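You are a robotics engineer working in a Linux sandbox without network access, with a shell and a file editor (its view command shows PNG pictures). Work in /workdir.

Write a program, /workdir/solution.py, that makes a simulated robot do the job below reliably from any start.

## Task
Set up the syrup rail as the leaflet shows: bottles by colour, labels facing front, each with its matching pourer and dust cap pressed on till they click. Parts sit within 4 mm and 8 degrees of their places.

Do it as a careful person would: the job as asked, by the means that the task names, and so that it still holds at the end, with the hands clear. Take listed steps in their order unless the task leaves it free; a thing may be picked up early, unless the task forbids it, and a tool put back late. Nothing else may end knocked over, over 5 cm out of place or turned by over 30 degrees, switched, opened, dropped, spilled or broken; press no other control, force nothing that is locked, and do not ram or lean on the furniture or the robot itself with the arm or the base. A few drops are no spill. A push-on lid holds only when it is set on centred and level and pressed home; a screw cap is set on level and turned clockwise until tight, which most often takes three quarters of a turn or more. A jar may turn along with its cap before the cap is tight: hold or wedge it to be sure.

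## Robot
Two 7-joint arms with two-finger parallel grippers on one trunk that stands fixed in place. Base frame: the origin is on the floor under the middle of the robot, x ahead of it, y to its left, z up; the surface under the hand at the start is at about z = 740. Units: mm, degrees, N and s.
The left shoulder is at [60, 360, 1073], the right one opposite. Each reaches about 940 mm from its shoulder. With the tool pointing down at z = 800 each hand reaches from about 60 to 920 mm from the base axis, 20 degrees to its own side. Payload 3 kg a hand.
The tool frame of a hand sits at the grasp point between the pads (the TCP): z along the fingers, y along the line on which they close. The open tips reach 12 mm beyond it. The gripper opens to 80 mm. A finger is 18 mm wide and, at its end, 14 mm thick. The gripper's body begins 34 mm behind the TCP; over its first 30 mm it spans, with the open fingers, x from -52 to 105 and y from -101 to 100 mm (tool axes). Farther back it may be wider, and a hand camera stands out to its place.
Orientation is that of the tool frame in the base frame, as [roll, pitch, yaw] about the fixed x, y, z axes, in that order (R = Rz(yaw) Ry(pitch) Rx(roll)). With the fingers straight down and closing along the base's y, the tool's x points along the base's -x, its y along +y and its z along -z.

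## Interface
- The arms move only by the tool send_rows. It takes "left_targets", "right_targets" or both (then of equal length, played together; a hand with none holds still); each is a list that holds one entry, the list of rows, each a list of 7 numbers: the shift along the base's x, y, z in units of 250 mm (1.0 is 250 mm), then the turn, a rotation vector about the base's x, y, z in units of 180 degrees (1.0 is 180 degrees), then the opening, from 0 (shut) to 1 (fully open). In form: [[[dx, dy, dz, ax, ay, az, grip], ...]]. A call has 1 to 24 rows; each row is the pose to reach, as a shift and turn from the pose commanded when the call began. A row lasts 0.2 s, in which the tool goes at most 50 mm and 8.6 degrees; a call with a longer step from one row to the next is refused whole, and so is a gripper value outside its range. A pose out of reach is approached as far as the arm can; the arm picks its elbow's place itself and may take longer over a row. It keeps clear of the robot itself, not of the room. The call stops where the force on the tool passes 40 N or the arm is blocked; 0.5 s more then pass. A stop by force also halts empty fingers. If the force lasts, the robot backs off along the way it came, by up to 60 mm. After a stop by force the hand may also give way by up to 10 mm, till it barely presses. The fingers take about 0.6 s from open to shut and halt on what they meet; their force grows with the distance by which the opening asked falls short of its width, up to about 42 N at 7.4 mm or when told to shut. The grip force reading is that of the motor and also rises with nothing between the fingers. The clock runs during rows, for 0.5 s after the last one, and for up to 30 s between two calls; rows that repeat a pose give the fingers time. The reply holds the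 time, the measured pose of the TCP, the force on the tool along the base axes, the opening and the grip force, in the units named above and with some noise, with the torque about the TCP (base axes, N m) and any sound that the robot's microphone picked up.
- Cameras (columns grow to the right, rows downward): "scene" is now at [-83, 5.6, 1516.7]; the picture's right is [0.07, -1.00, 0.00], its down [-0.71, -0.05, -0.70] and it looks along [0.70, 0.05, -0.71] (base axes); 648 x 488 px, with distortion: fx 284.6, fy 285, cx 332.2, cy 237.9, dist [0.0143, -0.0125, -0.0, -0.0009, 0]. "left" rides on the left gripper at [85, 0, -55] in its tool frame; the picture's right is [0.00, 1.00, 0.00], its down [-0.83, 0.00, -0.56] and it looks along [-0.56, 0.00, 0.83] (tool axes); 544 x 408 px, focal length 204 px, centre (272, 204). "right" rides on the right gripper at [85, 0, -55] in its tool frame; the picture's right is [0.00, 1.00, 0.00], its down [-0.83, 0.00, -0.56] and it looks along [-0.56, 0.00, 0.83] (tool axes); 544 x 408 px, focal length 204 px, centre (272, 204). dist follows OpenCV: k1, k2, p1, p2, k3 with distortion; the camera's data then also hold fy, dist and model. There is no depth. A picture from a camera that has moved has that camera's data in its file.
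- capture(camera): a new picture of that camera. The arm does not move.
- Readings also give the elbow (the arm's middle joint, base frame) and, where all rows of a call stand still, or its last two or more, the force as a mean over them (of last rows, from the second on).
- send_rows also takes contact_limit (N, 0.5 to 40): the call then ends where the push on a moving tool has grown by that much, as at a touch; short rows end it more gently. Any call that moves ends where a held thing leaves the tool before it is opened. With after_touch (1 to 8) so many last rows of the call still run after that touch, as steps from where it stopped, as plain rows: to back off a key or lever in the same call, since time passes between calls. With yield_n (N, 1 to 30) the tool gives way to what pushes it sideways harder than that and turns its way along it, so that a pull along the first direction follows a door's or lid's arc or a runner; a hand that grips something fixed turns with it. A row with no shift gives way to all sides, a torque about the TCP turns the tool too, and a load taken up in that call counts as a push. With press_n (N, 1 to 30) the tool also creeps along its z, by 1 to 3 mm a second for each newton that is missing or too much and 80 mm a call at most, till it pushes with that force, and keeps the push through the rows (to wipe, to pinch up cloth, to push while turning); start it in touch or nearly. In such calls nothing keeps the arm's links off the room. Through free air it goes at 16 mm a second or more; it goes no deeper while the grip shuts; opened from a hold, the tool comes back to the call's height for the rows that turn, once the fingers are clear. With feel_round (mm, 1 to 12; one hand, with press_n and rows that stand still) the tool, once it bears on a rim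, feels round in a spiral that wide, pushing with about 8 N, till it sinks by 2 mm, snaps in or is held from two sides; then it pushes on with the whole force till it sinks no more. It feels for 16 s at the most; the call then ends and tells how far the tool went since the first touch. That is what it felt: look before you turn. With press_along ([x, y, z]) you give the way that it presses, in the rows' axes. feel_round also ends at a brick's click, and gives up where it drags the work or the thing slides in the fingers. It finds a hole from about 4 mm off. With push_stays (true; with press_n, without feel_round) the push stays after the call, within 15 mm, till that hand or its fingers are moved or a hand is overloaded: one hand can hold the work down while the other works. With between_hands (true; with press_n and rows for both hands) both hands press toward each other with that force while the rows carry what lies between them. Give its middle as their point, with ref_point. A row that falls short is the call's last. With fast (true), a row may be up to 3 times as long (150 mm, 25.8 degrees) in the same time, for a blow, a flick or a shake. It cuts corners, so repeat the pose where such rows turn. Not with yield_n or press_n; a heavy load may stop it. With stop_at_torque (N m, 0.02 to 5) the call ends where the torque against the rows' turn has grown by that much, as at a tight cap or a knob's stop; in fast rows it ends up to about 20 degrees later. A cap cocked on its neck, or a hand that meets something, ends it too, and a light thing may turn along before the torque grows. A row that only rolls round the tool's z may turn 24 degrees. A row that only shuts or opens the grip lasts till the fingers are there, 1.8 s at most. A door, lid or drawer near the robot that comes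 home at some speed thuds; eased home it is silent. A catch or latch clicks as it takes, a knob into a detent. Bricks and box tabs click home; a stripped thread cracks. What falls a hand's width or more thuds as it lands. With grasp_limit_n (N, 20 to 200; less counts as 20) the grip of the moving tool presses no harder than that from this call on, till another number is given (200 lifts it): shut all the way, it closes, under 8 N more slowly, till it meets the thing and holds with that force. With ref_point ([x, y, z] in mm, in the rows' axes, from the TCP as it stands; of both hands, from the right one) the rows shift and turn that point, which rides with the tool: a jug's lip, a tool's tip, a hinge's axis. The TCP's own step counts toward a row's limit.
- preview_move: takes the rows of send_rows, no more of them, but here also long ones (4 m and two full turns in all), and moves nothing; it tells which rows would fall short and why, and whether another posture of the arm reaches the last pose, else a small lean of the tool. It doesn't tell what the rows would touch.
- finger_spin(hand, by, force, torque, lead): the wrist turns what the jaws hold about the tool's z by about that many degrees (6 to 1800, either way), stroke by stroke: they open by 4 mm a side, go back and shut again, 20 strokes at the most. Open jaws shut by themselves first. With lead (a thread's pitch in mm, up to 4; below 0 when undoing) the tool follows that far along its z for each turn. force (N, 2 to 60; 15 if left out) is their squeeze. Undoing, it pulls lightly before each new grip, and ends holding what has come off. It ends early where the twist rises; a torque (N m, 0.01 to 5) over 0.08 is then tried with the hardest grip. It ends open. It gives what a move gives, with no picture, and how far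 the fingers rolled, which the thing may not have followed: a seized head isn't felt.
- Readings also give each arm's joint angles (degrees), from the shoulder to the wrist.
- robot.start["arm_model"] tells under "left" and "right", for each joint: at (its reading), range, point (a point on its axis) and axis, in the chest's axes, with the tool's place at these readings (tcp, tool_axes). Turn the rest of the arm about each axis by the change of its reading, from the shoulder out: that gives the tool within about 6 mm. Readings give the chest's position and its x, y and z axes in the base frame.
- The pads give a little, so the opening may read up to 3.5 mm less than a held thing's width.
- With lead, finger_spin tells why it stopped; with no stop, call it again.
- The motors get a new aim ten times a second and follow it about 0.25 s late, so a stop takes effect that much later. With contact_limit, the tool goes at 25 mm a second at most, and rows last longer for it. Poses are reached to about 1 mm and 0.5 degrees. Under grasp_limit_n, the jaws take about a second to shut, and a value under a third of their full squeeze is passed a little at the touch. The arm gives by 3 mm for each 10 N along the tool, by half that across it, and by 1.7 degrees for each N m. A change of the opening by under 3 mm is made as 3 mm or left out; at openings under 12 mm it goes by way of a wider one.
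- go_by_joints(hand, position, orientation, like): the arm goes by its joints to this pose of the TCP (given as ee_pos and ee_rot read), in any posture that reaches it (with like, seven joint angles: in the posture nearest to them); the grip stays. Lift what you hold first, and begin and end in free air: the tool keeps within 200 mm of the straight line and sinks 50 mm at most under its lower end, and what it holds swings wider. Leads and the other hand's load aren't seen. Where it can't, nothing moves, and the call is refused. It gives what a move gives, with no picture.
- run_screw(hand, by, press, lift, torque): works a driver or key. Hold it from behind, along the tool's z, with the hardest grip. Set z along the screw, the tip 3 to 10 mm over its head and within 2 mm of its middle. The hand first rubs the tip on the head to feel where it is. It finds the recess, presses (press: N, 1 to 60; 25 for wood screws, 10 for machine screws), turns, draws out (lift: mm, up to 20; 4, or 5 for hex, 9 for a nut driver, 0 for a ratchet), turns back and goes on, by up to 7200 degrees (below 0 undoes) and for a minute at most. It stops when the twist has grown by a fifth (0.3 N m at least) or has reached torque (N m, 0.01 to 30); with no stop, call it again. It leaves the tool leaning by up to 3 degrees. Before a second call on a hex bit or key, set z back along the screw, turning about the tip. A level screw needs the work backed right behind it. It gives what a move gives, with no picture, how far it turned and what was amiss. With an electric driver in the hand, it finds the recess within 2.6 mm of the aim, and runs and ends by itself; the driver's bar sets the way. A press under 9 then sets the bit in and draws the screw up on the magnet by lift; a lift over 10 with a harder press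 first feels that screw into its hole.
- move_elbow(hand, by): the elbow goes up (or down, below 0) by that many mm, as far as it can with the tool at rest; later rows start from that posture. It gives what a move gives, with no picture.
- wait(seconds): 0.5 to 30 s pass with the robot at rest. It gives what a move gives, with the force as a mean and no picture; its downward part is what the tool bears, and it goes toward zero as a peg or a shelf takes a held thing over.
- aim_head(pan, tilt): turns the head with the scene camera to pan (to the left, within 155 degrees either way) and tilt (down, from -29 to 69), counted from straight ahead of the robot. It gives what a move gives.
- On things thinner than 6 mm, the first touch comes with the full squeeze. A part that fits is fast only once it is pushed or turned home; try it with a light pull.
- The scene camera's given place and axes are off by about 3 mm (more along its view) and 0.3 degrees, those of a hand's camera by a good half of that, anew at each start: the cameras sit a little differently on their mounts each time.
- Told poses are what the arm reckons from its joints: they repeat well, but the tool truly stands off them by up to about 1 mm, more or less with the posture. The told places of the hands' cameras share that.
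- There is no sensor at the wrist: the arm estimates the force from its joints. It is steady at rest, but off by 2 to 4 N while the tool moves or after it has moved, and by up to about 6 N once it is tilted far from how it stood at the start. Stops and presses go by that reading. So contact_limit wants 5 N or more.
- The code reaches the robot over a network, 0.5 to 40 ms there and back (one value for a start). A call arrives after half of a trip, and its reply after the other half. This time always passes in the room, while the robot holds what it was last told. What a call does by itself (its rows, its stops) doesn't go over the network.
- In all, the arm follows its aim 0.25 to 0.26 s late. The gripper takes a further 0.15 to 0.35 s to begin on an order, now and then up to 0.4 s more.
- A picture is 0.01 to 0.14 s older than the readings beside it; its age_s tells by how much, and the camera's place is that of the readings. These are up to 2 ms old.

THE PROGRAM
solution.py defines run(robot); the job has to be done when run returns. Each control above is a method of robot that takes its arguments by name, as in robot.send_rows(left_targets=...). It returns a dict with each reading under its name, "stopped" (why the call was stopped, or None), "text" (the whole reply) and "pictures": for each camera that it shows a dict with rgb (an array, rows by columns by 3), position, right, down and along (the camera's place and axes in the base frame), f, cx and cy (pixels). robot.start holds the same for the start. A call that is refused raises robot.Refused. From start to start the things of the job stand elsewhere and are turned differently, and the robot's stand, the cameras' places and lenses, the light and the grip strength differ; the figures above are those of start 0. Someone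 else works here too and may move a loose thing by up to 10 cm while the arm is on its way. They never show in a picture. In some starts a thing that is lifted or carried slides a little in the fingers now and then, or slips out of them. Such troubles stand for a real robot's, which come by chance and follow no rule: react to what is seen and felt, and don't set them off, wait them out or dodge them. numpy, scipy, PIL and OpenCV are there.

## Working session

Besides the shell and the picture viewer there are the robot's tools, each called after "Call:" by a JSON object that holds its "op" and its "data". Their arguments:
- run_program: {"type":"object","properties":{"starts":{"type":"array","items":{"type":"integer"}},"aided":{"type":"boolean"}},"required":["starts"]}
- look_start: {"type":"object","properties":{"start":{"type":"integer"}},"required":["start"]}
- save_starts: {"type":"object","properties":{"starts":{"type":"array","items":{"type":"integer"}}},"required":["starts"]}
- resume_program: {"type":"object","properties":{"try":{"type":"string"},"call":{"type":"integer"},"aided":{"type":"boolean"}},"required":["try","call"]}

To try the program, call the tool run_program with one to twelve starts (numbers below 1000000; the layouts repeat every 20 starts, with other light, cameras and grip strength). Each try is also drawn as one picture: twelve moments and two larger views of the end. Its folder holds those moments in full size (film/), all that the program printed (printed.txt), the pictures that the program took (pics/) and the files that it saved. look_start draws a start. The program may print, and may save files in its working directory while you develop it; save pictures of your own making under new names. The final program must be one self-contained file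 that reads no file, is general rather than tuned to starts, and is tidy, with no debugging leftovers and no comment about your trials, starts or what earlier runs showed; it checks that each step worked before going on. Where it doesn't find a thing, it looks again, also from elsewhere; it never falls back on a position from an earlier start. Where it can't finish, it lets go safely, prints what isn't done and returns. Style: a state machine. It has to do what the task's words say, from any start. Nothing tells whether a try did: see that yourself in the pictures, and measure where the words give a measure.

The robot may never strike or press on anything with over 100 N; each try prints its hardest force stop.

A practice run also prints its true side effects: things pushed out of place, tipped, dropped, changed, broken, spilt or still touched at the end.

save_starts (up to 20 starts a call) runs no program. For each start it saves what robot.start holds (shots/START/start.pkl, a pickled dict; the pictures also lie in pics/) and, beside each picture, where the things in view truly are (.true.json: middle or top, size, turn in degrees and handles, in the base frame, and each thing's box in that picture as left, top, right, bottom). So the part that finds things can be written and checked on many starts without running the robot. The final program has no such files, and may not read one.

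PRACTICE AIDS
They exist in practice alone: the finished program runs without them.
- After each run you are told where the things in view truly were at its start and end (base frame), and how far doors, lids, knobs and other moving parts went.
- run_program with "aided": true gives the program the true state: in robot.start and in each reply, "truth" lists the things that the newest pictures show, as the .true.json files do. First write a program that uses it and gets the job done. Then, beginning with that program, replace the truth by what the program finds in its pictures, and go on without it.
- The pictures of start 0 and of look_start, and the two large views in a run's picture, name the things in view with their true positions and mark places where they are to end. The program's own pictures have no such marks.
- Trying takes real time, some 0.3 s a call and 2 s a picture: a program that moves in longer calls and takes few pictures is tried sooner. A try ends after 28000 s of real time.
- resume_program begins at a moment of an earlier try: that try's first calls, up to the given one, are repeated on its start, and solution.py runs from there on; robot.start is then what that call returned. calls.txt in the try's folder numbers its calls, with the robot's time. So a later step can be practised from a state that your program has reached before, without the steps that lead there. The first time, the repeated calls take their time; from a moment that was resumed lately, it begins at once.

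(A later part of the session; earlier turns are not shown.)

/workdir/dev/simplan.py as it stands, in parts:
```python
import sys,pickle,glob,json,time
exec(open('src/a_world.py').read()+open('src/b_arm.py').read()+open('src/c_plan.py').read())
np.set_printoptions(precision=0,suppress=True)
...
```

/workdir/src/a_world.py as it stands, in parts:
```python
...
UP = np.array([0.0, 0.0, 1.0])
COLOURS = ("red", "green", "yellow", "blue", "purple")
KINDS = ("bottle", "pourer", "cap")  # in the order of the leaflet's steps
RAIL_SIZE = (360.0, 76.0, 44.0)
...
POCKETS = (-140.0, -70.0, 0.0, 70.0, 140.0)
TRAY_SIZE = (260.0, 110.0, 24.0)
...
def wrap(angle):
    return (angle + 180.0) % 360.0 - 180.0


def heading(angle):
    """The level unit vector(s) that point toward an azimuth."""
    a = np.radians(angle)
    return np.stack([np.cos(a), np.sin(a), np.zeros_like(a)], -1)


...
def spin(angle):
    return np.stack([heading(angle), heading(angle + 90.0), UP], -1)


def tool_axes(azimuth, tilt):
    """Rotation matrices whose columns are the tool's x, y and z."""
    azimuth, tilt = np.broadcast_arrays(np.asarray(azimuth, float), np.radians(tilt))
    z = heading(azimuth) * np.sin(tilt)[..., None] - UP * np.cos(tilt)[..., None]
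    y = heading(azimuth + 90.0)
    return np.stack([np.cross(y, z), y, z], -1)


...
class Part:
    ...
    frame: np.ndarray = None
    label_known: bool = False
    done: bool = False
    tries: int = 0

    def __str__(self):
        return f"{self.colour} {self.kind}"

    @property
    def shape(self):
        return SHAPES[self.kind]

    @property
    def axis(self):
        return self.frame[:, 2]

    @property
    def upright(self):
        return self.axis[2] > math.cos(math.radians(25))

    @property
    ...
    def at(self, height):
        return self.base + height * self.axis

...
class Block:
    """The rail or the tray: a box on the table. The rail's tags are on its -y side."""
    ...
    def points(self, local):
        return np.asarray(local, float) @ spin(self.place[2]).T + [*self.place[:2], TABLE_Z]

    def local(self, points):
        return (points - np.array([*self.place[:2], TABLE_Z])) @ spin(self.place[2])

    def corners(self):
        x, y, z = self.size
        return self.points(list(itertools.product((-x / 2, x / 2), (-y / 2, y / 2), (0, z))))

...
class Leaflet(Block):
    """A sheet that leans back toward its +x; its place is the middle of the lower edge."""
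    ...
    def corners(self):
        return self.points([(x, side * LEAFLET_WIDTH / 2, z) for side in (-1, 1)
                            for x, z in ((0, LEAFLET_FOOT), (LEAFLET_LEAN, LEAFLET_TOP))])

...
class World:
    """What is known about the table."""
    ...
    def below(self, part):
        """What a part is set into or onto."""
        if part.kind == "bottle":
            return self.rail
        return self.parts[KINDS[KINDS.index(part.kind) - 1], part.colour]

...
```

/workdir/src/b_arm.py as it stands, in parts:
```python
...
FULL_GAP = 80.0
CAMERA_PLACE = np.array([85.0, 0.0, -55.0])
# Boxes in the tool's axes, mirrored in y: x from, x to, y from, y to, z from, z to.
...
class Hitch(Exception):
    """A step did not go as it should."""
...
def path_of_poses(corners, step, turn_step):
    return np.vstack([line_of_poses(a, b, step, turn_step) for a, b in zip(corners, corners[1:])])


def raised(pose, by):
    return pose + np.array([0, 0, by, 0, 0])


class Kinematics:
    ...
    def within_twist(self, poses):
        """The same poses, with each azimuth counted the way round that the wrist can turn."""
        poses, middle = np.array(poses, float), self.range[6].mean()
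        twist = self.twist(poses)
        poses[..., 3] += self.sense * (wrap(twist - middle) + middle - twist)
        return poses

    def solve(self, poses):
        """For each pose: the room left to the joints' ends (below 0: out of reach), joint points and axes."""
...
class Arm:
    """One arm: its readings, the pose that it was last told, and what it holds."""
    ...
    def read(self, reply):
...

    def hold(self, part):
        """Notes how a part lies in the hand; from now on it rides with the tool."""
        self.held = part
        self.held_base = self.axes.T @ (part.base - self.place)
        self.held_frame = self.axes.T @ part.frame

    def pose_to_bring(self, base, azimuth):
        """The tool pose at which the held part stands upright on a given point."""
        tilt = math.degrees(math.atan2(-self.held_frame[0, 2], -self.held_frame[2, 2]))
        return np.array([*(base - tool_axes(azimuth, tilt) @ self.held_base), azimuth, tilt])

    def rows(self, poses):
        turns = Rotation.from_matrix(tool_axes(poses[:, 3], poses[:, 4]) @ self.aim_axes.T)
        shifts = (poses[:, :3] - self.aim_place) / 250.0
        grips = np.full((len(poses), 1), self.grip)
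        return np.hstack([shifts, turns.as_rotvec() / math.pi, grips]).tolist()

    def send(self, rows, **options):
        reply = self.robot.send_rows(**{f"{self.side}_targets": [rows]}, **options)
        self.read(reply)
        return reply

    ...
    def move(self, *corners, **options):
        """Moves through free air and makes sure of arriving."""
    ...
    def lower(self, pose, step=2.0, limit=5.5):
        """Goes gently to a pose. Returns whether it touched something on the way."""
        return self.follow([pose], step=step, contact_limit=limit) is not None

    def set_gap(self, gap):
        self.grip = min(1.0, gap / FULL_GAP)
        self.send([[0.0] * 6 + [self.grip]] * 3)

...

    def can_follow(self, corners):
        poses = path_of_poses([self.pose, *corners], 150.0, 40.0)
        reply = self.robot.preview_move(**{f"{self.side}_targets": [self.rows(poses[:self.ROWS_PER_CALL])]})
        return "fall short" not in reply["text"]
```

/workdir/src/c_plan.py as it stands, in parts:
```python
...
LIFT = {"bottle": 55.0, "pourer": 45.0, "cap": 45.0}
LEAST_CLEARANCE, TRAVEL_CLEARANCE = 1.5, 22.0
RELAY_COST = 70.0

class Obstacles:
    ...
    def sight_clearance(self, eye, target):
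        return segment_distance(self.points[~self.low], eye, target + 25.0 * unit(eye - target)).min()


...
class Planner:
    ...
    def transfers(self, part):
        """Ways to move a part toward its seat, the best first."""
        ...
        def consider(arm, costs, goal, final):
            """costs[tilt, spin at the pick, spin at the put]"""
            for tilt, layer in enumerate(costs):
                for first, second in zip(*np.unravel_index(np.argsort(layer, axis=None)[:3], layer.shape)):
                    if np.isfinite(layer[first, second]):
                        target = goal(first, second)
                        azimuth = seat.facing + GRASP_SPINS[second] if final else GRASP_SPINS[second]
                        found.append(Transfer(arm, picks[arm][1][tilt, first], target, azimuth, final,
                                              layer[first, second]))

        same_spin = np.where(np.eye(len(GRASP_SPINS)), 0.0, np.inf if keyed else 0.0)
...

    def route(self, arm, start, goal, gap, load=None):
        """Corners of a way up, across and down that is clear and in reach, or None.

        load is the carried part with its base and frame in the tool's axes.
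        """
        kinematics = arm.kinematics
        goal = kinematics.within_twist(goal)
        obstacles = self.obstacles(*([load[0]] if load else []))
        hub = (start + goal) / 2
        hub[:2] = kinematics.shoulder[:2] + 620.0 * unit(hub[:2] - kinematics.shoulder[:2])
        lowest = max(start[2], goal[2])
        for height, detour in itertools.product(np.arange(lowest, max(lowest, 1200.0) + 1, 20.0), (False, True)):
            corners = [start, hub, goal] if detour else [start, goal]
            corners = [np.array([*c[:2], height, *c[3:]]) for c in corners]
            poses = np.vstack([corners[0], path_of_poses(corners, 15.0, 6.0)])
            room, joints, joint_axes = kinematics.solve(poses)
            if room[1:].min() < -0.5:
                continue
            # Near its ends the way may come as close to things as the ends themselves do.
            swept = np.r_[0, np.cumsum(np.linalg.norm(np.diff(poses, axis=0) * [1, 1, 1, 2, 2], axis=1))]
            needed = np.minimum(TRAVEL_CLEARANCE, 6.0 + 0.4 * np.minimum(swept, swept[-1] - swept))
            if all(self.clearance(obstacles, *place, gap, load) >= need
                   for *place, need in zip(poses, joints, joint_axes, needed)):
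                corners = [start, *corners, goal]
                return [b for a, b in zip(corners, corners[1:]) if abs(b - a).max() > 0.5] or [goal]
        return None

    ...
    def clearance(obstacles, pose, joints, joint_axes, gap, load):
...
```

View /workdir/v/z.png

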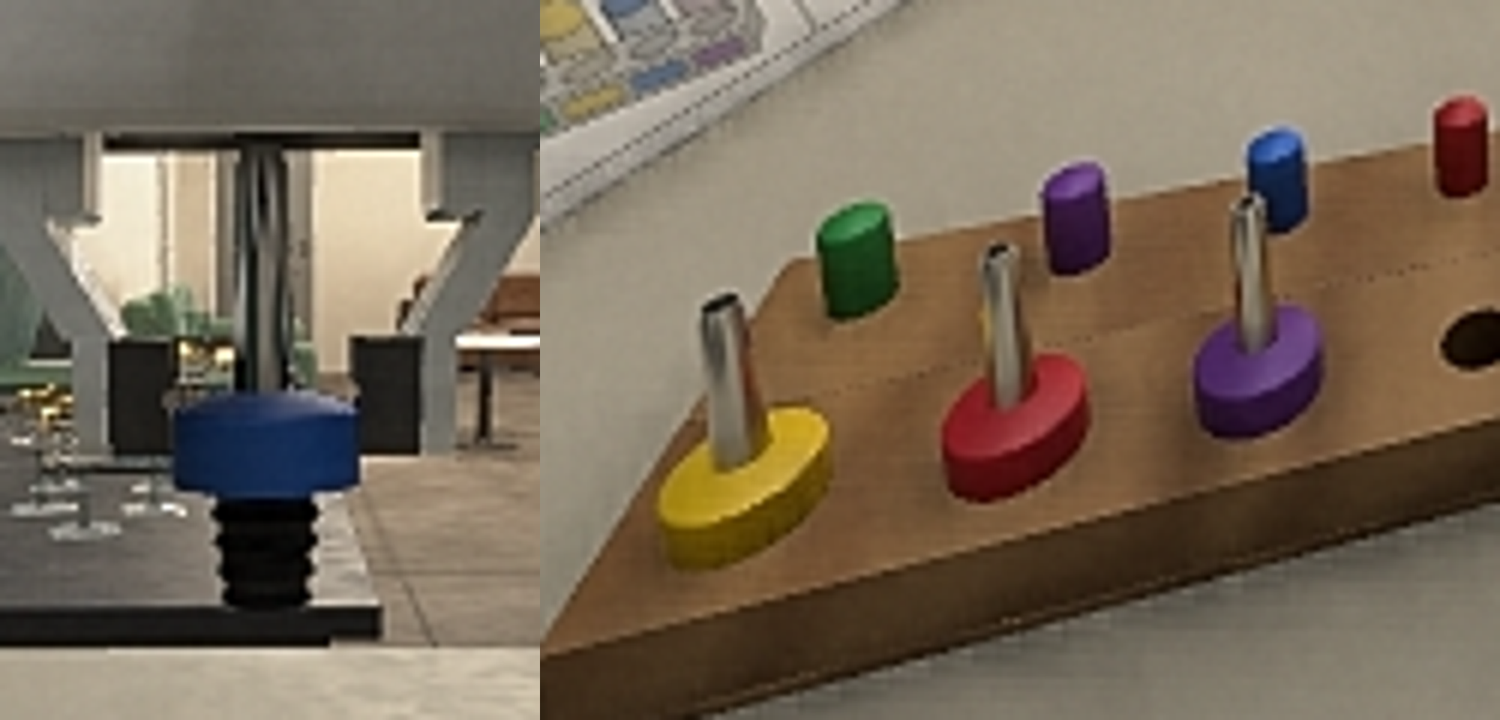

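```bash
cd /workdir; python3 - <<'E'
s=open('src/b_arm.py').read()
s=s.replace('''    def can_follow(self''','''    def back_off(self, height):
        """Goes straight up. After a push the arm's aim lies below the tool, hence the long first row."""
        start = self.pose
        self.send([[0.0, 0.0, rise / 250.0, 0.0, 0.0, 0.0, self.grip] for rise in (28.0, 40.0, 40.0)])
        self.aim_place, self.aim_axes = self.place, self.axes
        self.move(raised(start, height))

    def can_follow(self''')
open('src/b_arm.py','w').write(s)
s=open('src/c_plan.py').read()
s=s.replace('''    def route(self, arm,''','''    def viewpoints(self, target, distances, preference, but=()):
        """Arms and tool poses from which a hand camera looks at a point, the best first.

        preference gives a cost for each azimuth of the camera.
        """
        obstacles, in_the_way = self.obstacles(), self.obstacles(*but)
        choices = np.array(list(itertools.product(np.arange(0.0, 360.0, 15.0), VIEW_TILTS, distances)))
        choices = choices[np.isfinite(preference(choices[:, 0]))]
        azimuth, tilt, distance = choices.T
        axes = tool_axes(azimuth, tilt)
        eyes = target - distance[:, None] * (axes @ CAMERA_ALONG)
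        found = []
        for arm in self.arms:
            poses = arm.kinematics.within_twist(np.column_stack([eyes - axes @ CAMERA_PLACE, azimuth, tilt]))
            room, joints, joint_axes = arm.kinematics.solve(poses)
            for i in np.flatnonzero(room > 3.0):
                if self.clearance(obstacles, poses[i], joints[i], joint_axes[i], FULL_GAP, None) > TRAVEL_CLEARANCE:
                    cost = (preference(azimuth[i]) + 0.3 * abs(tilt[i]) + 0.1 * distance[i]
                            + 0.6 * max(0.0, 25.0 - room[i]) + 0.03 * abs(poses[i, 3] - arm.pose[3])
                            + 2.0 * max(0.0, 30.0 - in_the_way.sight_clearance(eyes[i], target))
                            + (SWITCH_COST if arm.parked else 0.0))
                    found.append((cost, arm, poses[i]))
        return [(arm, pose) for _, arm, pose in sorted(found, key=lambda entry: entry[0])]

    def route(self, arm,''')
s=s.replace("RELAY_COST = 70.0","RELAY_COST, SWITCH_COST = 70.0, 8.0\nVIEW_TILTS = (-15.0, 0.0, 15.0)")
s=s.replace("layer[first, second]))\n","layer[first, second] + (SWITCH_COST if arm.parked else 0.0)))\n")
open('src/c_plan.py','w').write(s)
s=open('src/b_arm.py').read()
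s=s.replace('CAMERA_PLACE = np.array([85.0, 0.0, -55.0])','CAMERA_PLACE, CAMERA_ALONG = np.array([85.0, 0.0, -55.0]), np.array([-0.56, 0.0, 0.83])')
s=s.replace('''    def hold(self, part):''','''    @property
    def parked(self):
        return np.linalg.norm(self.place - self.park_pose[:3]) < 20.0

    def hold(self, part):''')
open('src/b_arm.py','w').write(s)
E
cat > src/e_job.py <<'E'
# --------------------------------------------------------------------------------------
# The job
# --------------------------------------------------------------------------------------

State = enum.Enum("State", "SURVEY CHOOSE READ_LABEL PLAN APPROACH GRASP CARRY INSERT PRESS RELEASE VERIFY "
                           "RECOVER SEARCH INSPECT FINISH DONE")

MOST_TRIES, MOST_HITCHES = 6, 40
PRESS_FORCES = (20.0, 28.0)
LABEL_TOLERANCE = 4.0
HOPS = [(0.0, 0.0)] + [tuple(radius * heading(angle)[:2]) for radius, count in ((2.5, 6), (5.0, 10))
                       for angle in np.arange(count) * 360.0 / count]


class Job:
    def __init__(self, robot):
        self.robot = robot
        self.world = World()
        self.arms = [Arm(robot, side) for side in ("left", "right")]
        self.planner = Planner(self.world, self.arms)
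        self.eyes = Eyes(robot, self.world)
        self.arm = self.part = self.transfer = None
        self.put_off = set()
        self.hitches = 0

    def run(self):
        state = State.SURVEY
        while state is not State.DONE:
            try:
                state = getattr(self, state.name.lower())()
            except (Hitch, self.robot.Refused) as hitch:
                print(f"{state.name.lower()}, {self.part}: {hitch}")
                self.hitches += 1
                state = State.RECOVER if self.hitches < MOST_HITCHES else State.FINISH

    # Ways of getting somewhere.

    def park(self, arm):
        if not arm.parked:
            route = self.planner.route(arm, arm.pose, arm.park_pose, arm.gap)
            if route is None:
                raise Hitch(f"no way for the {arm.side} arm to its rest")
            arm.move(*route)

    def travel(self, arm, goal):
        """Brings an arm to a pose, with the other one out of the way. Returns whether there was a way."""
        load = arm.held and (arm.held, arm.held_base, arm.held_frame)
        route = self.planner.route(arm, arm.pose, goal, arm.gap, load)
        if route is None or not arm.can_follow(route):
            return False
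        for other in self.arms:
            if other is not arm:
                self.park(other)
        self.arm = arm
        arm.move(*route)
        return True

    def look_at(self, target, distances, preference, but=()):
        for arm, pose in self.planner.viewpoints(target, distances, preference, but)[:12]:
            if self.travel(arm, pose):
                return self.eyes.look(arm)
        return None

    # The states. Each returns the next one.

    def survey(self):
        views = []
        for arm in self.arms:
            side = arm.kinematics.sense
            above = np.array([*arm.place[:2], 1130.0, 0.0, 0.0])
            arm.move(above, np.array([480.0, side * 230.0, 1130.0, 0.0, 0.0]))
            views.append(self.eyes.look(arm))
            arm.move(arm.park_pose)
        views.append(self.eyes.look_scene())
        self.eyes.find_all(views)
        rail = self.world.rail
        for turn in (55.0, 125.0):
            view = self.look_at(rail.points((0, 0, 30)), (300.0, 380.0), lambda az: abs(wrap(az - rail.place[2] - turn)))
        tray = self.world.tray
        view = self.look_at(tray.points((0, 0, 30)), (260.0, 320.0), lambda az: 0 * az)
        return State.CHOOSE

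    def choose(self):
        world = self.world
        for kind in KINDS:
            waiting = [part for part in world.parts.values() if part.kind == kind and not part.done
                       and part.tries < MOST_TRIES and (kind == "bottle" or world.below(part).done)]
            if waiting:
                if self.put_off.issuperset(waiting):
                    self.put_off.clear()
                    for part in waiting:
                        part.tries += 1
                shoulders = np.array([arm.kinematics.shoulder for arm in self.arms])
                self.part = max(waiting, key=lambda part: (
                    part not in self.put_off, np.linalg.norm(world.seat(part).base - shoulders, axis=1).min()))
                if self.part.base is None:
                    return State.SEARCH
                return State.READ_LABEL if kind == "bottle" and not self.part.label_known else State.PLAN
        return State.INSPECT

    def look_at_label(self, part):
        view = self.look_at(part.at(75.0), (250.0, 300.0), but=[part],
                            preference=lambda az: 0.5 * abs(abs(wrap(az + 180.0 - part.facing)) - 70.0))
        if view is None:
            raise Hitch("no place to look at the label from")
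        if not self.eyes.locate(view, part):
            part.base = None
            raise Hitch("not where it was")
        self.eyes.read_label(view, part)

    def read_label(self):
        self.look_at_label(self.part)
        return State.PLAN

    def plan(self):
        part = self.part
        for transfer in self.planner.transfers(part)[:16]:
            arm, lift = transfer.arm, LIFT[part.kind]
            axes = tool_axes(*transfer.pick[3:])
            load = part, axes.T @ (part.base - transfer.pick[:3]), axes.T @ part.frame
            turn = transfer.azimuth, transfer.pick[4]
            put = np.array([*(transfer.goal.base - tool_axes(*turn) @ load[1]), *turn])
            if self.planner.route(arm, raised(transfer.pick, lift), raised(put, lift), part.shape.width, load):
                if self.travel(arm, raised(transfer.pick, lift)):
                    self.transfer = transfer
                    return State.APPROACH
        self.put_off.add(part)
        return State.CHOOSE

    def approach(self):
        arm, part = self.arm, self.part
        arm.set_gap(part.shape.opening)
        expected = part.base
        if not self.eyes.locate(self.eyes.look(arm), part):
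            part.base = None
            raise Hitch("not where it was")
        if np.linalg.norm(part.base - expected) > 6.0:
            part.label_known = False
            return State.CHOOSE
        self.transfer.pick[:3] = part.at(part.shape.grip_height)
        return State.GRASP

    def grasp(self):
        arm, part, pick = self.arm, self.part, self.transfer.pick
        part.tries += 1
        arm.move(raised(pick, LIFT[part.kind]))
        if arm.lower(pick, step=5.0, limit=7.0):
            raise Hitch("touched something on the way down")
        self.eyes.look(arm)
        arm.set_gap(0.0)
        if abs(arm.gap - part.shape.width + 1.0) > 3.5:
            raise Hitch(f"the fingers closed to {arm.gap:.1f} mm")
        part.base = part.base - arm.axes[:, 1] * ((part.at(part.shape.grip_height) - arm.place) @ arm.axes[:, 1])
        arm.hold(part)
        arm.move(raised(pick, LIFT[part.kind]), step=12.0)
        if not self.eyes.locate_in_hand(self.eyes.look(arm), arm):
            raise Hitch("not seen in the hand")
        return State.CARRY

    def put_pose(self):
        arm, goal = self.arm, self.transfer.goal
        azimuth = self.transfer.azimuth
        if self.part.kind == "bottle" and self.transfer.final:
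            azimuth = arm.pose[3] + wrap(goal.facing - self.part.facing)
        return arm.kinematics.within_twist(arm.pose_to_bring(goal.base, azimuth))

    def carry(self):
        arm, part = self.arm, self.part
        for _ in range(4):
            above = raised(self.put_pose(), LIFT[part.kind])
            if not self.travel(arm, above):
                raise Hitch("no way to its place")
            view = self.eyes.look(arm)
            if not self.eyes.locate_in_hand(view, arm):
                raise Hitch("not seen in the hand")
            if self.transfer.final:
                if not self.eyes.locate(view, self.world.below(part)):
                    raise Hitch("its place is not where it was")
                self.transfer.goal = self.world.seat(part)
            if abs(raised(self.put_pose(), LIFT[part.kind]) - above).max() < 4.0:
                return State.INSERT
        raise Hitch("it does not keep still in the hand")

    def insert(self):
        arm, part, goal = self.arm, self.part, self.transfer.goal
        for hop in HOPS:
            pose = self.put_pose() + [*hop, 0, 0, 0]
            arm.move(raised(pose, part.shape.entry + 6.0), step=12.0)
            arm.lower(raised(pose, -4.0))
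            if part.base[2] - goal.base[2] < part.shape.entry / 3:
                return State.PRESS if self.transfer.final and part.kind != "bottle" else State.RELEASE
            arm.move(raised(arm.pose, 6.0))
            if not self.eyes.locate_in_hand(self.eyes.look(arm), arm):
                raise Hitch("not seen in the hand")
        raise Hitch("it does not go in")

    def press(self):
        if not any(self.arm.press(force) for force in PRESS_FORCES):
            print(f"press, {self.part}: no click")
        return State.RELEASE

    def release(self):
        arm, part = self.arm, self.part
        arm.held = None
        part.base = np.array([*part.base[:2], self.transfer.goal.base[2]])
        part.frame = spin(part.facing)
        arm.set_gap(part.shape.opening)
        arm.back_off(LIFT[part.kind])
        return State.VERIFY

    def verify(self):
        part = self.part
        if not self.eyes.locate(self.eyes.look(self.arm), part):
            part.base = None
            raise Hitch("not where it was set down")
        if self.transfer.final:
            seat = self.world.seat(part)
            part.done = np.linalg.norm(part.base - seat.base) < 4.0
            if part.kind == "bottle":
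                self.look_at_label(part)
                part.done &= abs(wrap(part.facing - seat.facing)) < LABEL_TOLERANCE
        self.put_off.clear()
        return State.CHOOSE

    def recover(self):
        arm, part = self.arm, self.part
        if arm is None:
            return State.FINISH
        if arm.held:
            if arm.gap > part.shape.width - 5.0 and self.eyes.locate_in_hand(self.eyes.look(arm), arm):
                arm.back_off(45.0)
                part.tries += 1
                return State.CARRY if part.tries < MOST_TRIES else State.FINISH
            arm.held = part.base = None
        arm.set_gap(part.shape.opening)
        arm.back_off(45.0)
        self.eyes.look(arm)
        return State.CHOOSE

    def search(self):
        for arm in self.arms:
            self.park(arm)
        views = [self.eyes.look_scene()]
        for arm in self.arms:
            if self.travel(arm, np.array([480.0, arm.kinematics.sense * 230.0, 1130.0, 0.0, 0.0])):
                views.append(self.eyes.look(arm))
        self.eyes.find_all(views)
        if self.part.base is None or not self.part.upright:
            self.part.tries = MOST_TRIES
        return State.CHOOSE

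    def inspect(self):
        return State.FINISH

    def finish(self):
        for arm in self.arms:
            try:
                self.park(arm)
            except Hitch as hitch:
                print(hitch)
        missing = [str(part) for part in self.world.parts.values() if not part.done]
        print("Not done: " + ", ".join(missing) if missing else "The syrup rail is set up.")
        return State.DONE


def run(robot):
    Job(robot).run()
E
cat > dev/aided_eyes.py <<'E'
import pickle
NAMES={'red':'grenadine','green':'mint','yellow':'banana','blue':'curacao','purple':'violet'}
def tname(p): return {'bottle':f'small {NAMES[p.colour]} bottle','pourer':f'{p.colour} pourer','cap':f'{p.colour} dust cap'}[p.kind]
MID={'bottle':84,'pourer':15.75,'cap':13}
class Eyes:
    def __init__(s,robot,world): s.robot,s.world=robot,world; s.seen={}
    def grab(s,cam):
        r=s.robot.capture(camera=cam); t={x['name']:x for x in r['truth']}; s.seen.update(t); return t
    def look(s,arm): return s.grab(arm.side)
    def look_scene(s): return s.grab('scene')
    def setp(s,p,t):
        p.base=np.array(t['centre'])-UP*MID[p.kind]; p.frame=spin(t['yaw']-90 if p.kind=='bottle' else 0)
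        if abs(p.base[2]-764)<1: p.base[2]=764
        if t['tilt']>20:
            p.frame=p.frame@Rotation.from_euler('x',90,degrees=True).as_matrix(); p.base=np.array(t['centre'])-p.axis*MID[p.kind]
    def find_all(s,views):
        w=s.world; th=s.seen
        r=th['syrup rail']; w.rail=Block(RAIL_SIZE,np.array([*r['centre'][:2],r['yaw']])); w.pockets=dict(zip(COLOURS,POCKETS))
        for p in w.parts.values():
            if any(tname(p) in v for v in views): s.setp(p,th[tname(p)])
        if w.tray is None:
            m=np.mean([p.base for p in w.parts.values() if p.kind!='bottle'],0)
            w.tray=Block(TRAY_SIZE,np.array([*m[:2],th['red pourer']['yaw']+90]))
            w.tray_holes=w.tray.local(np.array([w.parts['pourer',c].base for c in COLOURS]))
            w.leaflet=Leaflet(np.array([w.tray.corners()[:,0].max()+30,m[1]-100,0]))
    def locate(s,view,p):
        if isinstance(p,Block):
            r=s.seen['syrup rail']; new=np.array([*r['centre'][:2],r['yaw']])
            if abs(new-p.place).max()>1.5: print('RAIL MOVED',p.place,new)
            p.place=new; return True
        if tname(p) not in view: return False
        old=p.base.copy(); s.setp(p,view[tname(p)])
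        if np.linalg.norm(old-p.base)>2: print('MOVED',p,old,view[tname(p)])
        return p.upright
    def read_label(s,view,p): p.label_known=True
    def locate_in_hand(s,view,arm):
        p=arm.held; t=view.get(tname(p))
        if t is None: return False
        d=arm.axes.T@(np.array(t['centre'])-p.at(MID[p.kind]))
        if np.linalg.norm(d)>1.3 or t['tilt']>1 or (p.kind=='bottle' and abs(wrap(t['yaw']-90-p.facing))>1.5):
            print('INHAND',p,'shift(tool)',d,'tilt',t['tilt'],'dyaw %.1f'%wrap(t['yaw']-90-p.facing),t)
            if np.linalg.norm(d)>40: return False
            p.base=p.base+arm.axes@d
            if p.kind=='bottle': p.frame=spin(wrap(t['yaw']-90-p.facing))@p.frame
            arm.hold(p)
        return True
E
cat > dev/hooks.py <<'E'

# ---------------- development hooks (not part of the final program) ----------------
import pickle, time, traceback
np.set_printoptions(precision=1, suppress=True, linewidth=200)
class Spy:
    def __init__(s,robot):
        s._r=robot; s.start=robot.start; s.Refused=robot.Refused; s.log=[]; s.job=None; s.state=''; s.n=0; s.t=0
    def __getattr__(s,name):
        f=getattr(s._r,name)
        def g(**kw):
            s.n+=1
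            r=f(**kw); s.t=r.get('time_s',s.t)
            if name=='capture':
                j=s.job; arm={a.side:a for a in j.arms}.get(kw['camera'])
                s.log.append(dict(n=s.n,cam=kw['camera'],state=s.state,part=str(j.part),truth=r.get('truth'),
                    arm=arm and dict(place=arm.place,axes=arm.axes,gap=arm.gap,shift=arm.camera_shift,held=arm.held and (str(arm.held),arm.held_base,arm.held_frame)),
                    parts={str(p):(p.base,p.frame,p.done) for p in j.world.parts.values()},
                    blocks={k:getattr(j.world,k) and getattr(j.world,k).place.copy() for k in ('rail','tray','leaflet')},pockets=dict(j.world.pockets)))
            elif name!='preview_move':
                extra=[l[:160] for l in r['text'].split('\n') if l and not any(l.startswith(k) for k in ('left_','right_','chest','head','time_s','left joints','right joints','stops so far','truth'))]
                if r['stopped'] or any('heard' in l for l in extra):
                    side='left' if 'left_targets' in kw else 'right'
                    print('    #%d'%s.n,side[0],r[side+'_ee_pos'],'F',r[side+'_ft_force'],'gap',r[side+'_finger_gap'],extra)
            return r
        return g
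def run(robot):
    spy=Spy(robot); job=Job(spy); spy.job=job
    for st in State:
        n=st.name.lower()
        if hasattr(job,n):
            def mk(f,n):
                def g():
                    spy.state=n
                    if n=='approach':
                        t=job.transfer; print('#%d t=%.0f'%(spy.n,spy.t),job.part,t.arm.side,'pick',t.pick,'az %.0f'%wrap(t.azimuth),'cost %.0f'%t.cost,'' if t.final else 'RELAY %s'%t.goal.base)
                    elif n in ('search','recover','inspect','finish','survey'): print('#%d t=%.0f'%(spy.n,spy.t),n)
                    return f()
                return g
            setattr(job,n,mk(getattr(job,n),n))
    t0=time.process_time()
    try: job.run()
    finally:
        pickle.dump(spy.log,open('log.pkl','wb')); print('cpu %.0f s, %d calls, %d pictures, t=%.0f'%(time.process_time()-t0,spy.n,len(spy.log),spy.t))
E
cat src/a_world.py src/b_arm.py src/c_plan.py dev/aided_eyes.py src/e_job.py dev/hooks.py > solution.py; python3 -c "import solution"
```

```text
(no output)
```

Call:
{"op": "run_program", "data": {"starts": [0], "aided": true}}

```text
start 0: the program ran to its end; ended at 366 s after 279 calls; force stops 0; side effects: wj hood0 is still touched; picture: runs/008_start0/film.png
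truly, at the start (base frame, mm): syrup rail middle [718.0, 33.0, 762.0], turned 170.0 degrees; small grenadine bottle middle [637.0, 174.0, 824.0], turned -67.0 degrees; small mint bottle middle [718.0, 339.0, 824.0], turned -114.0 degrees; small banana bottle middle [830.0, 210.0, 824.0], turned -88.0 degrees; small curacao bottle middle [494.0, 249.0, 824.0], turned -111.0 degrees; small violet bottle middle [594.0, 336.0, 824.0], turned -19.0 degrees; red pourer middle [627.0, -134.0, 780.0], turned -73.0 degrees; red dust cap middle [546.0, -224.0, 777.0], turned -73.0 degrees; green pourer middle [478.0, -180.0, 780.0], turned -73.0 degrees; green dust cap middle [695.0, -178.0, 777.0], turned -73.0 degrees; yellow pourer middle [677.0, -119.0, 780.0], turned -73.0 degrees; yellow dust cap middle [496.0, -240.0, 777.0], turned -73.0 degrees; blue pourer middle [528.0, -165.0, 780.0], turned -73.0 degrees; blue dust cap middle [596.0, -209.0, 777.0], turned -73.0 degrees; purple pourer middle [577.0, -150.0, 780.0], turned -73.0 degrees; purple dust cap middle [645.0, -194.0, 777.0], turned -73.0 degrees
truly, at the end (base frame, mm): syrup rail middle [718.0, 33.0, 762.0], turned 170.0 degrees; small grenadine bottle middle [857.0, 9.0, 830.0], turned 170.0 degrees; small mint bottle middle [787.0, 22.0, 830.0], turned 170.0 degrees; small banana bottle middle [718.0, 35.0, 830.0], turned 169.0 degrees; small curacao bottle middle [650.0, 45.0, 830.0], turned 170.0 degrees; small violet bottle middle [581.0, 58.0, 830.0], turned 170.0 degrees; red pourer middle [857.0, 9.0, 930.0], turned -83.0 degrees; red dust cap middle [401.0, 561.0, 1156.0], turned -115.0 degrees; green pourer middle [787.0, 22.0, 930.0], turned -112.0 degrees; green dust cap middle [695.0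, -178.0, 777.0], turned -73.0 degrees; yellow pourer middle [718.0, 35.0, 930.0], turned -53.0 degrees; yellow dust cap middle [496.0, -240.0, 777.0], turned -73.0 degrees; blue pourer middle [650.0, 45.0, 930.0], turned -83.0 degrees; blue dust cap middle [596.0, -209.0, 777.0], turned -73.0 degrees; purple pourer middle [581.0, 58.0, 930.0], turned -53.0 degrees; purple dust cap middle [645.0, -194.0, 777.0], turned -73.0 degrees
ow lies on the row's line, as far along as the tool go"]
    #162 l [857.3, 8.6, 943.2] F [-2.3, 1.0, 18.7] gap 8.9 ['heard: snap']
#168 t=231 green pourer left pick [ 478. -180.  793. -135.  -15.] az -175 cost 17 
    #181 l [787.2, 21.8, 944.5] F [-0.4, 0.5, 2.3] gap 8.9 ["stopped in row 16 (left hand): the force on the tool changed by as much as was asked; the commanded pose now lies on the row's line, as far along as the tool go"]
    #182 l [787.5, 21.1, 943.4] F [-2.1, 2.1, 18.9] gap 8.9 ['heard: snap']
#189 t=262 yellow pourer left pick [ 677. -119.  793.  -45.    0.] az -25 cost 6 
    #202 l [718.5, 33.7, 944.6] F [-0.9, 0.0, 1.2] gap 8.9 ["stopped in row 16 (left hand): the force on the tool changed by as much as was asked; the commanded pose now lies on the row's line, as far along as the tool go"]
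    #203 l [719.6, 33.1, 943.5] F [-3.3, 1.6, 20.2] gap 8.9 ['heard: snap']
MOVED yellow pourer [719.5  33.2 914. ] {'name': 'yellow pourer', 'centre': [718.0, 35.0, 930.0], 'size': [29.0, 29.0, 68.0], 'yaw': -53.0, 'tilt': 0, 'foot_top_z': [896.0, 964.0]}
#209 t=287 blue pourer left pick [ 528. -165.  793.  -15.    0.] az -25 cost 1 
    #222 l [650.7, 44.6, 944.3] F [-0.1, -0.5, 0.9] gap 8.5 ["stopped in row 16 (left hand): the force on the tool changed by as much as was asked; the commanded pose now lies on the row's line, as far along as the tool go"]
    #223 l [651.2, 44.0, 943.0] F [-2.9, 0.4, 20.0] gap 8.9 ['heard: snap']
#229 t=313 purple pourer left pick [ 577. -150.  793.  -45.    0.] az -25 cost 0 
    #242 l [581.9, 56.3, 944.6] F [-0.4, 0.0, 1.8] gap 8.9 ["stopped in row 14 (left hand): the force on the tool changed by as much as was asked; the commanded pose now lies on the row's line, as far along as the tool go"]
    #243 l [582.7, 56.0, 943.4] F [-4.0, 2.0, 21.3] gap 8.9 ['heard: snap']
MOVED purple pourer [582.3  56.3 914. ] {'name': 'purple pourer', 'centre': [581.0, 58.0, 930.0], 'size': [29.0, 29.0, 68.0], 'yaw': -53.0, 'tilt': 0, 'foot_top_z': [896.0, 964.0]}
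#249 t=340 red cap left pick [ 546.  -224.   781.5   45.   -25. ] az 155 cost 43 
carry, red cap: no way to its place
#258 t=348 recover
carry, red cap: no way to its place
#262 t=350 recover
carry, red cap: no way to its place
#266 t=352 recover
carry, red cap: no way to its place
#270 t=354 recover
carry, red cap: no way to its place
#274 t=356 recover
#277 t=358 finish
Not done: red cap, green cap, yellow cap, blue cap, purple cap
cpu 10 s, 279 calls, 74 pictures, t=366
```

```bash
cd /workdir; cut -c1-170 runs/008_start0/printed.txt | head -50; tail -30 runs/008_start0/calls.txt | cut -c1-250; ls runs/008_start0
```

```text
#0 t=0 survey
#22 t=29 red bottle left pick [637. 174. 897. -82. -25.] az 155 cost 33 
    #35 l [856.5, 8.8, 902.8] F [0.8, 1.2, -0.8] gap 27.0 ["stopped in row 24 (left hand): the force on the tool changed by as much as was asked; the commanded pose now l
#48 t=68 green bottle left pick [718. 339. 897. -99. -15.] az -175 cost 17 
    #62 l [786.2, 20.9, 903.4] F [-0.6, 0.2, -0.8] gap 27.0 ["stopped in row 2 (left hand): the force on the tool changed by as much as was asked; the commanded pose now 
#74 t=103 yellow bottle left pick [830. 210. 897.  47.   0.] az -55 cost 9 
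    #87 l [719.0, 33.2, 902.5] F [0.7, -0.4, -2.4] gap 26.6 ["stopped in row 24 (left hand): the force on the tool changed by as much as was asked; the commanded pose now
#99 t=138 blue bottle left pick [494. 249. 897.  39.   0.] az -40 cost 1 
    #112 l [649.5, 44.5, 902.9] F [-0.3, 0.2, -1.4] gap 26.3 ["stopped in row 24 (left hand): the force on the tool changed by as much as was asked; the commanded pose no
#124 t=166 purple bottle left pick [594. 336. 897.  26.   0.] az -145 cost 3 
    #138 l [580.8, 56.9, 902.8] F [-1.3, 0.1, -2.7] gap 26.6 ["stopped in row 24 (left hand): the force on the tool changed by as much as was asked; the commanded pose no
#148 t=203 red pourer left pick [ 627. -134.  793. -195.  -25.] az 155 cost 59 
    #161 l [856.5, 9.3, 944.3] F [-0.2, 0.8, 1.3] gap 8.9 ["stopped in row 16 (left hand): the force on the tool changed by as much as was asked; the commanded pose now l
    #162 l [857.3, 8.6, 943.2] F [-2.3, 1.0, 18.7] gap 8.9 ['heard: snap']
#168 t=231 green pourer left pick [ 478. -180.  793. -135.  -15.] az -175 cost 17 
    #181 l [787.2, 21.8, 944.5] F [-0.4, 0.5, 2.3] gap 8.9 ["stopped in row 16 (left hand): the force on the tool changed by as much as was asked; the commanded pose now 
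    #182 l [787.5, 21.1, 943.4] F [-2.1, 2.1, 18.9] gap 8.9 ['heard: snap']
#189 t=262 yellow pourer left pick [ 677. -119.  793.  -45.    0.] az -25 cost 6 
    #202 l [718.5, 33.7, 944.6] F [-0.9, 0.0, 1.2] gap 8.9 ["stopped in row 16 (left hand): the force on the tool changed by as much as was asked; the commanded pose now 
    #203 l [719.6, 33.1, 943.5] F [-3.3, 1.6, 20.2] gap 8.9 ['heard: snap']
MOVED yellow pourer [719.5  33.2 914. ] {'name': 'yellow pourer', 'centre': [718.0, 35.0, 930.0], 'size': [29.0, 29.0, 68.0], 'yaw': -53.0, 'tilt': 0, 'foot_top_z': [896.
#209 t=287 blue pourer left pick [ 528. -165.  793.  -15.    0.] az -25 cost 1 
    #222 l [650.7, 44.6, 944.3] F [-0.1, -0.5, 0.9] gap 8.5 ["stopped in row 16 (left hand): the force on the tool changed by as much as was asked; the commanded pose now
    #223 l [651.2, 44.0, 943.0] F [-2.9, 0.4, 20.0] gap 8.9 ['heard: snap']
#229 t=313 purple pourer left pick [ 577. -150.  793.  -45.    0.] az -25 cost 0 
    #242 l [581.9, 56.3, 944.6] F [-0.4, 0.0, 1.8] gap 8.9 ["stopped in row 14 (left hand): the force on the tool changed by as much as was asked; the commanded pose now 
    #243 l [582.7, 56.0, 943.4] F [-4.0, 2.0, 21.3] gap 8.9 ['heard: snap']
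MOVED purple pourer [582.3  56.3 914. ] {'name': 'purple pourer', 'centre': [581.0, 58.0, 930.0], 'size': [29.0, 29.0, 68.0], 'yaw': -53.0, 'tilt': 0, 'foot_top_z': [896.
#249 t=340 red cap left pick [ 546.  -224.   781.5   45.   -25. ] az 155 cost 43 
carry, red cap: no way to its place
#258 t=348 recover
carry, red cap: no way to its place
#262 t=350 recover
carry, red cap: no way to its place
#266 t=352 recover
carry, red cap: no way to its place
#270 t=354 recover
carry, red cap: no way to its place
#274 t=356 recover
#277 t=358 finish
Not done: red cap, green cap, yellow cap, blue cap, purple cap
cpu 10 s, 279 calls, 74 pictures, t=366
250 341.3 s send_rows
251 341.3 s capture
252 342.2 s send_rows
253 344.8 s send_rows
254 344.8 s capture
255 346.3 s send_rows
256 347.8 s send_rows
257 347.8 s capture
258 347.9 s preview_move
259 347.9 s capture
260 349.0 s send_rows
261 349.9 s send_rows
262 350.0 s preview_move
263 350.0 s capture
264 351.1 s send_rows
265 352.0 s send_rows
266 352.1 s preview_move
267 352.1 s capture
268 353.2 s send_rows
269 354.1 s send_rows
270 354.2 s preview_move
271 354.2 s capture
272 355.3 s send_rows
273 356.2 s send_rows
274 356.3 s preview_move
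275 356.3 s capture
276 357.4 s send_rows
277 358.3 s send_rows
278 364.5 s send_rows
279 365.8 s send_rows
calls.txt
film
film.png
log.pkl
pics
printed.txt
solution.py
```

View /workdir/runs/008_start0/film.png

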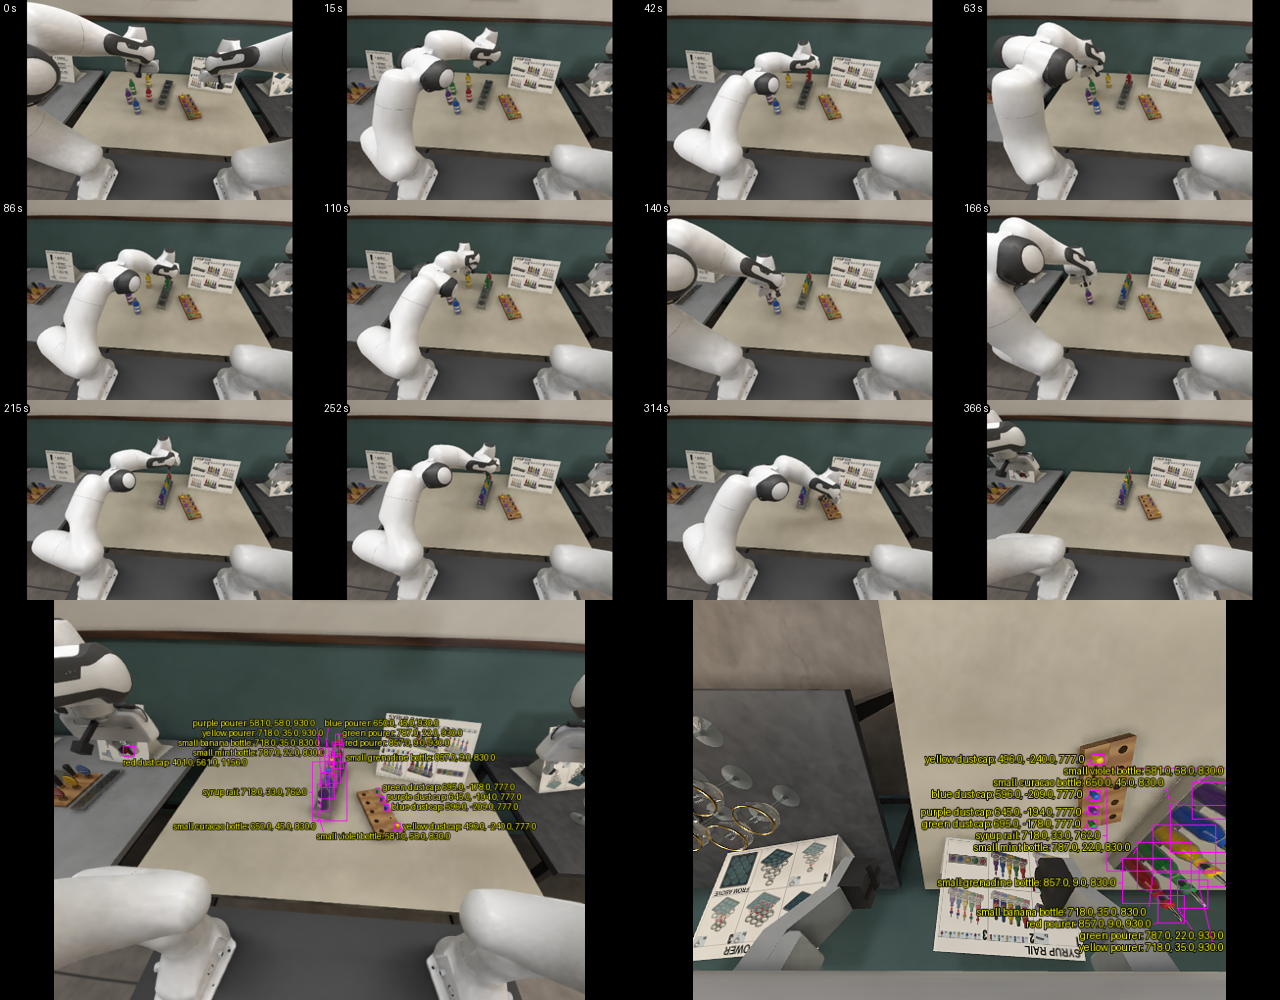

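```bash
cd /workdir; cat > dev/t1.py <<'E'
def run(robot):
    np.set_printoptions(precision=2,suppress=True,linewidth=200)
    class R: pass
    st=robot.start
    print(st.keys())
    a=Arm.__new__(Arm); a.robot=robot; a.side='left'; a.held=None; a.read(st); a.grip=0; a.aim_place,a.aim_axes=a.place,a.axes
    print(a.angles,a.place)
    p0=np.array([*a.place,45.,-25]); p1=p0.copy(); p1[2]=1010; p2=np.array([857,9,1010,-205,-25.])
    poses=path_of_poses([p0,p1,p2],150,40); rows=np.array(a.rows(poses)); print(rows)
    print(robot.preview_move(left_targets=[rows.tolist()])['text'])
    r2=rows.copy()
    for i in range(1,len(r2)):
        v=r2[i,3:6]; n=np.linalg.norm(v)
        if n>1e-3:
            alt=v*(1-2/n)
            if np.linalg.norm(alt-r2[i-1,3:6])<np.linalg.norm(v-r2[i-1,3:6]): r2[i,3:6]=alt
    print(r2); print(robot.preview_move(left_targets=[r2.tolist()])['text'])
E
cat src/a_world.py src/b_arm.py dev/t1.py > solution.py
```

```text
(no output)
```

Call:
{"op": "resume_program", "data": {"try": "008_start0", "call": 256, "aided": true}}

```text
start 0: the program ran to its end; ended at 348 s after 2 calls; force stops 0; side effects: wj hood0 is still touched; picture: runs/009_start0/film.png
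truly, at the start (base frame, mm): syrup rail middle [718.0, 33.0, 762.0], turned 170.0 degrees; small grenadine bottle middle [637.0, 174.0, 824.0], turned -67.0 degrees; small mint bottle middle [718.0, 339.0, 824.0], turned -114.0 degrees; small banana bottle middle [830.0, 210.0, 824.0], turned -88.0 degrees; small curacao bottle middle [494.0, 249.0, 824.0], turned -111.0 degrees; small violet bottle middle [594.0, 336.0, 824.0], turned -19.0 degrees; red pourer middle [627.0, -134.0, 780.0], turned -73.0 degrees; red dust cap middle [546.0, -224.0, 777.0], turned -73.0 degrees; green pourer middle [478.0, -180.0, 780.0], turned -73.0 degrees; green dust cap middle [695.0, -178.0, 777.0], turned -73.0 degrees; yellow pourer middle [677.0, -119.0, 780.0], turned -73.0 degrees; yellow dust cap middle [496.0, -240.0, 777.0], turned -73.0 degrees; blue pourer middle [528.0, -165.0, 780.0], turned -73.0 degrees; blue dust cap middle [596.0, -209.0, 777.0], turned -73.0 degrees; purple pourer middle [577.0, -150.0, 780.0], turned -73.0 degrees; purple dust cap middle [645.0, -194.0, 777.0], turned -73.0 degrees
truly, at the end (base frame, mm): syrup rail middle [718.0, 33.0, 762.0], turned 170.0 degrees; small grenadine bottle middle [857.0, 9.0, 830.0], turned 170.0 degrees; small mint bottle middle [787.0, 22.0, 830.0], turned 170.0 degrees; small banana bottle middle [718.0, 35.0, 830.0], turned 169.0 degrees; small curacao bottle middle [650.0, 45.0, 830.0], turned 170.0 degrees; small violet bottle middle [581.0, 58.0, 830.0], turned 170.0 degrees; red pourer middle [857.0, 9.0, 930.0], turned -83.0 degrees; red dust cap middle [546.0, -224.0, 822.0], turned -73.0 degrees; green pourer middle [787.0, 22.0, 930.0], turned -112.0 degrees; green dust cap middle [695.0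, -178.0, 777.0], turned -73.0 degrees; yellow pourer middle [718.0, 35.0, 930.0], turned -53.0 degrees; yellow dust cap middle [496.0, -240.0, 777.0], turned -73.0 degrees; blue pourer middle [650.0, 45.0, 930.0], turned -83.0 degrees; blue dust cap middle [596.0, -209.0, 777.0], turned -73.0 degrees; purple pourer middle [581.0, 58.0, 930.0], turned -53.0 degrees; purple dust cap middle [645.0, -194.0, 777.0], turned -73.0 degrees
dict_keys(['stopped', 'text', 'time_s', 'left_ee_pos', 'left_ee_rot', 'left_ft_force', 'left_ft_torque', 'left_finger_gap', 'left_finger_force', 'left_joint angles', 'left_elbow', 'right_ee_pos', 'right_ee_rot', 'right_ft_force', 'right_ft_torque', 'right_finger_gap', 'right_finger_force', 'right_joint angles', 'right_elbow', "left joints allow a turn about the tool's z of", 'chest position', 'chest axes', 'head pan, tilt', 'truth', 'pictures', 'arm_model'])
[38.3 57.7 10.6 67.7 19.3 57.4 78.1] [ 546.8 -223.8  826.7]
[[ 0.    0.    0.37 -0.   -0.    0.    0.  ]
 [ 0.    0.    0.73 -0.   -0.    0.    0.  ]
 [ 0.18  0.13  0.73 -0.   -0.   -0.2   0.  ]
 [ 0.35  0.27  0.73 -0.   -0.   -0.39  0.  ]
 [ 0.53  0.4   0.73 -0.   -0.   -0.59  0.  ]
 [ 0.71  0.53  0.73 -0.    0.   -0.79  0.  ]
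 [ 0.89  0.67  0.73 -0.    0.   -0.99  0.  ]
 [ 1.06  0.8   0.73  0.   -0.    0.81  0.  ]
 [ 1.24  0.93  0.73  0.   -0.    0.61  0.  ]]
left hand would fall short: row 3, 4, 5, 6, 7, 8, 9 (row 3: the arm is stretched; short by 22.0 mm and 14.0 degrees; another posture of the arm reaches the last pose)
[[ 0.    0.    0.37 -0.   -0.    0.    0.  ]
 [ 0.    0.    0.73 -0.   -0.    0.    0.  ]
 [ 0.18  0.13  0.73 -0.   -0.   -0.2   0.  ]
 [ 0.35  0.27  0.73 -0.   -0.   -0.39  0.  ]
 [ 0.53  0.4   0.73 -0.   -0.   -0.59  0.  ]
 [ 0.71  0.53  0.73 -0.    0.   -0.79  0.  ]
 [ 0.89  0.67  0.73 -0.    0.   -0.99  0.  ]
 [ 1.06  0.8   0.73 -0.    0.   -1.19  0.  ]
 [ 1.24  0.93  0.73 -0.    0.01 -1.39  0.  ]]
left hand would fall short: row 3, 4, 5, 6, 7, 8, 9 (row 3: the arm is stretched; short by 22.0 mm and 14.0 degrees; another posture of the arm reaches the last pose)
```

```bash
cd /workdir; cat > /tmp/t.py <<'E'
import sys; sys.argv=['x']; __name__='x'
exec(open('dev/simplan.py').read())
rb,w=load(0); a=Arm(rb,'left'); pl=Planner(w,[a])
for k in KINDS[:2]:
  for c in COLOURS:
    p=w.parts[k,c]; s=w.seat(p); p.base,p.frame=s.base,s.frame
p0=np.array([546,-224,826.5,45.,-25]); p2=np.array([857,9,1010,-205,-25.])
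p=w.parts['cap','red']; A=tool_axes(45,-25)
r=pl.route(a,p0,p2,15,(p,A.T@(-17.5*UP),A.T)); print(r)
poses=path_of_poses([p0,*r],30,10)
room,pts,ax=a.kinematics.solve(poses)
for q,ro,pt in zip(poses,room,pts): print(q,round(ro,1),np.linalg.norm(pt[5]-pt[1]).round())
print(a.kinematics.range)
E
OMP_NUM_THREADS=1 python3 /tmp/t.py
```

```text
[array([ 546., -224., 1010.,   45.,  -25.]), array([ 561.,   -5., 1010.,  -80.,  -25.]), array([ 857.,    9., 1010., -205.,  -25.])]
[ 546. -224.  853.   45.  -25.] 28.8 672.0
[ 546. -224.  879.   45.  -25.] 29.2 671.0
[ 546. -224.  905.   45.  -25.] 29.1 671.0
[ 546. -224.  931.   45.  -25.] 28.5 673.0
[ 546. -224.  958.   45.  -25.] 27.5 675.0
[ 546. -224.  984.   45.  -25.] 26.0 678.0
[ 546. -224. 1010.   45.  -25.] 24.0 682.0
[ 547. -207. 1010.   35.  -25.] 21.4 687.0
[ 548. -190. 1010.   26.  -25.] 18.5 692.0
[ 549. -173. 1010.   16.  -25.] 15.7 697.0
[ 551. -157. 1010.    7.  -25.] 13.3 700.0
[ 552. -140. 1010.   -3.  -25.] 11.9 702.0
[ 553. -123. 1010.  -13.  -25.] 12.1 702.0
[ 554. -106. 1010.  -22.  -25.] 14.0 699.0
[ 555.  -89. 1010.  -32.  -25.] 17.5 694.0
[ 556.  -72. 1010.  -42.  -25.] 22.3 685.0
[ 558.  -56. 1010.  -51.  -25.] 28.0 674.0
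[ 559.  -39. 1010.  -61.  -25.] 34.2 659.0
[ 560.  -22. 1010.  -70.  -25.] 40.6 642.0
[ 561.   -5. 1010.  -80.  -25.] 47.2 623.0
[ 584.   -4. 1010.  -90.  -25.] 45.9 627.0
[ 607.   -3. 1010.  -99.  -25.] 45.1 629.0
[ 629.   -2. 1010. -109.  -25.] 44.6 631.0
[ 652.   -1. 1010. -118.  -25.] 44.2 632.0
[ 675.    0. 1010. -128.  -25.] 43.8 633.0
[ 698.    1. 1010. -138.  -25.] 43.1 635.0
[ 720.    2. 1010. -147.  -25.] 41.9 639.0
[ 743.    4. 1010. -157.  -25.] 40.0 644.0
[ 766.    5. 1010. -167.  -25.] 37.3 651.0
[ 789.    6. 1010. -176.  -25.] 33.4 661.0
[ 811.    7. 1010. -186.  -25.] 27.8 674.0
[ 834.    8. 1010. -195.  -25.] 19.7 690.0
[ 857.    9. 1010. -205.  -25.] 6.1 709.0
[[-164.  164.]
 [ -99.   99.]
 [-164.  164.]
 [  40.  174.]
 [-164.  164.]
 [ -33.  179.]
 [-209.  119.]]
```

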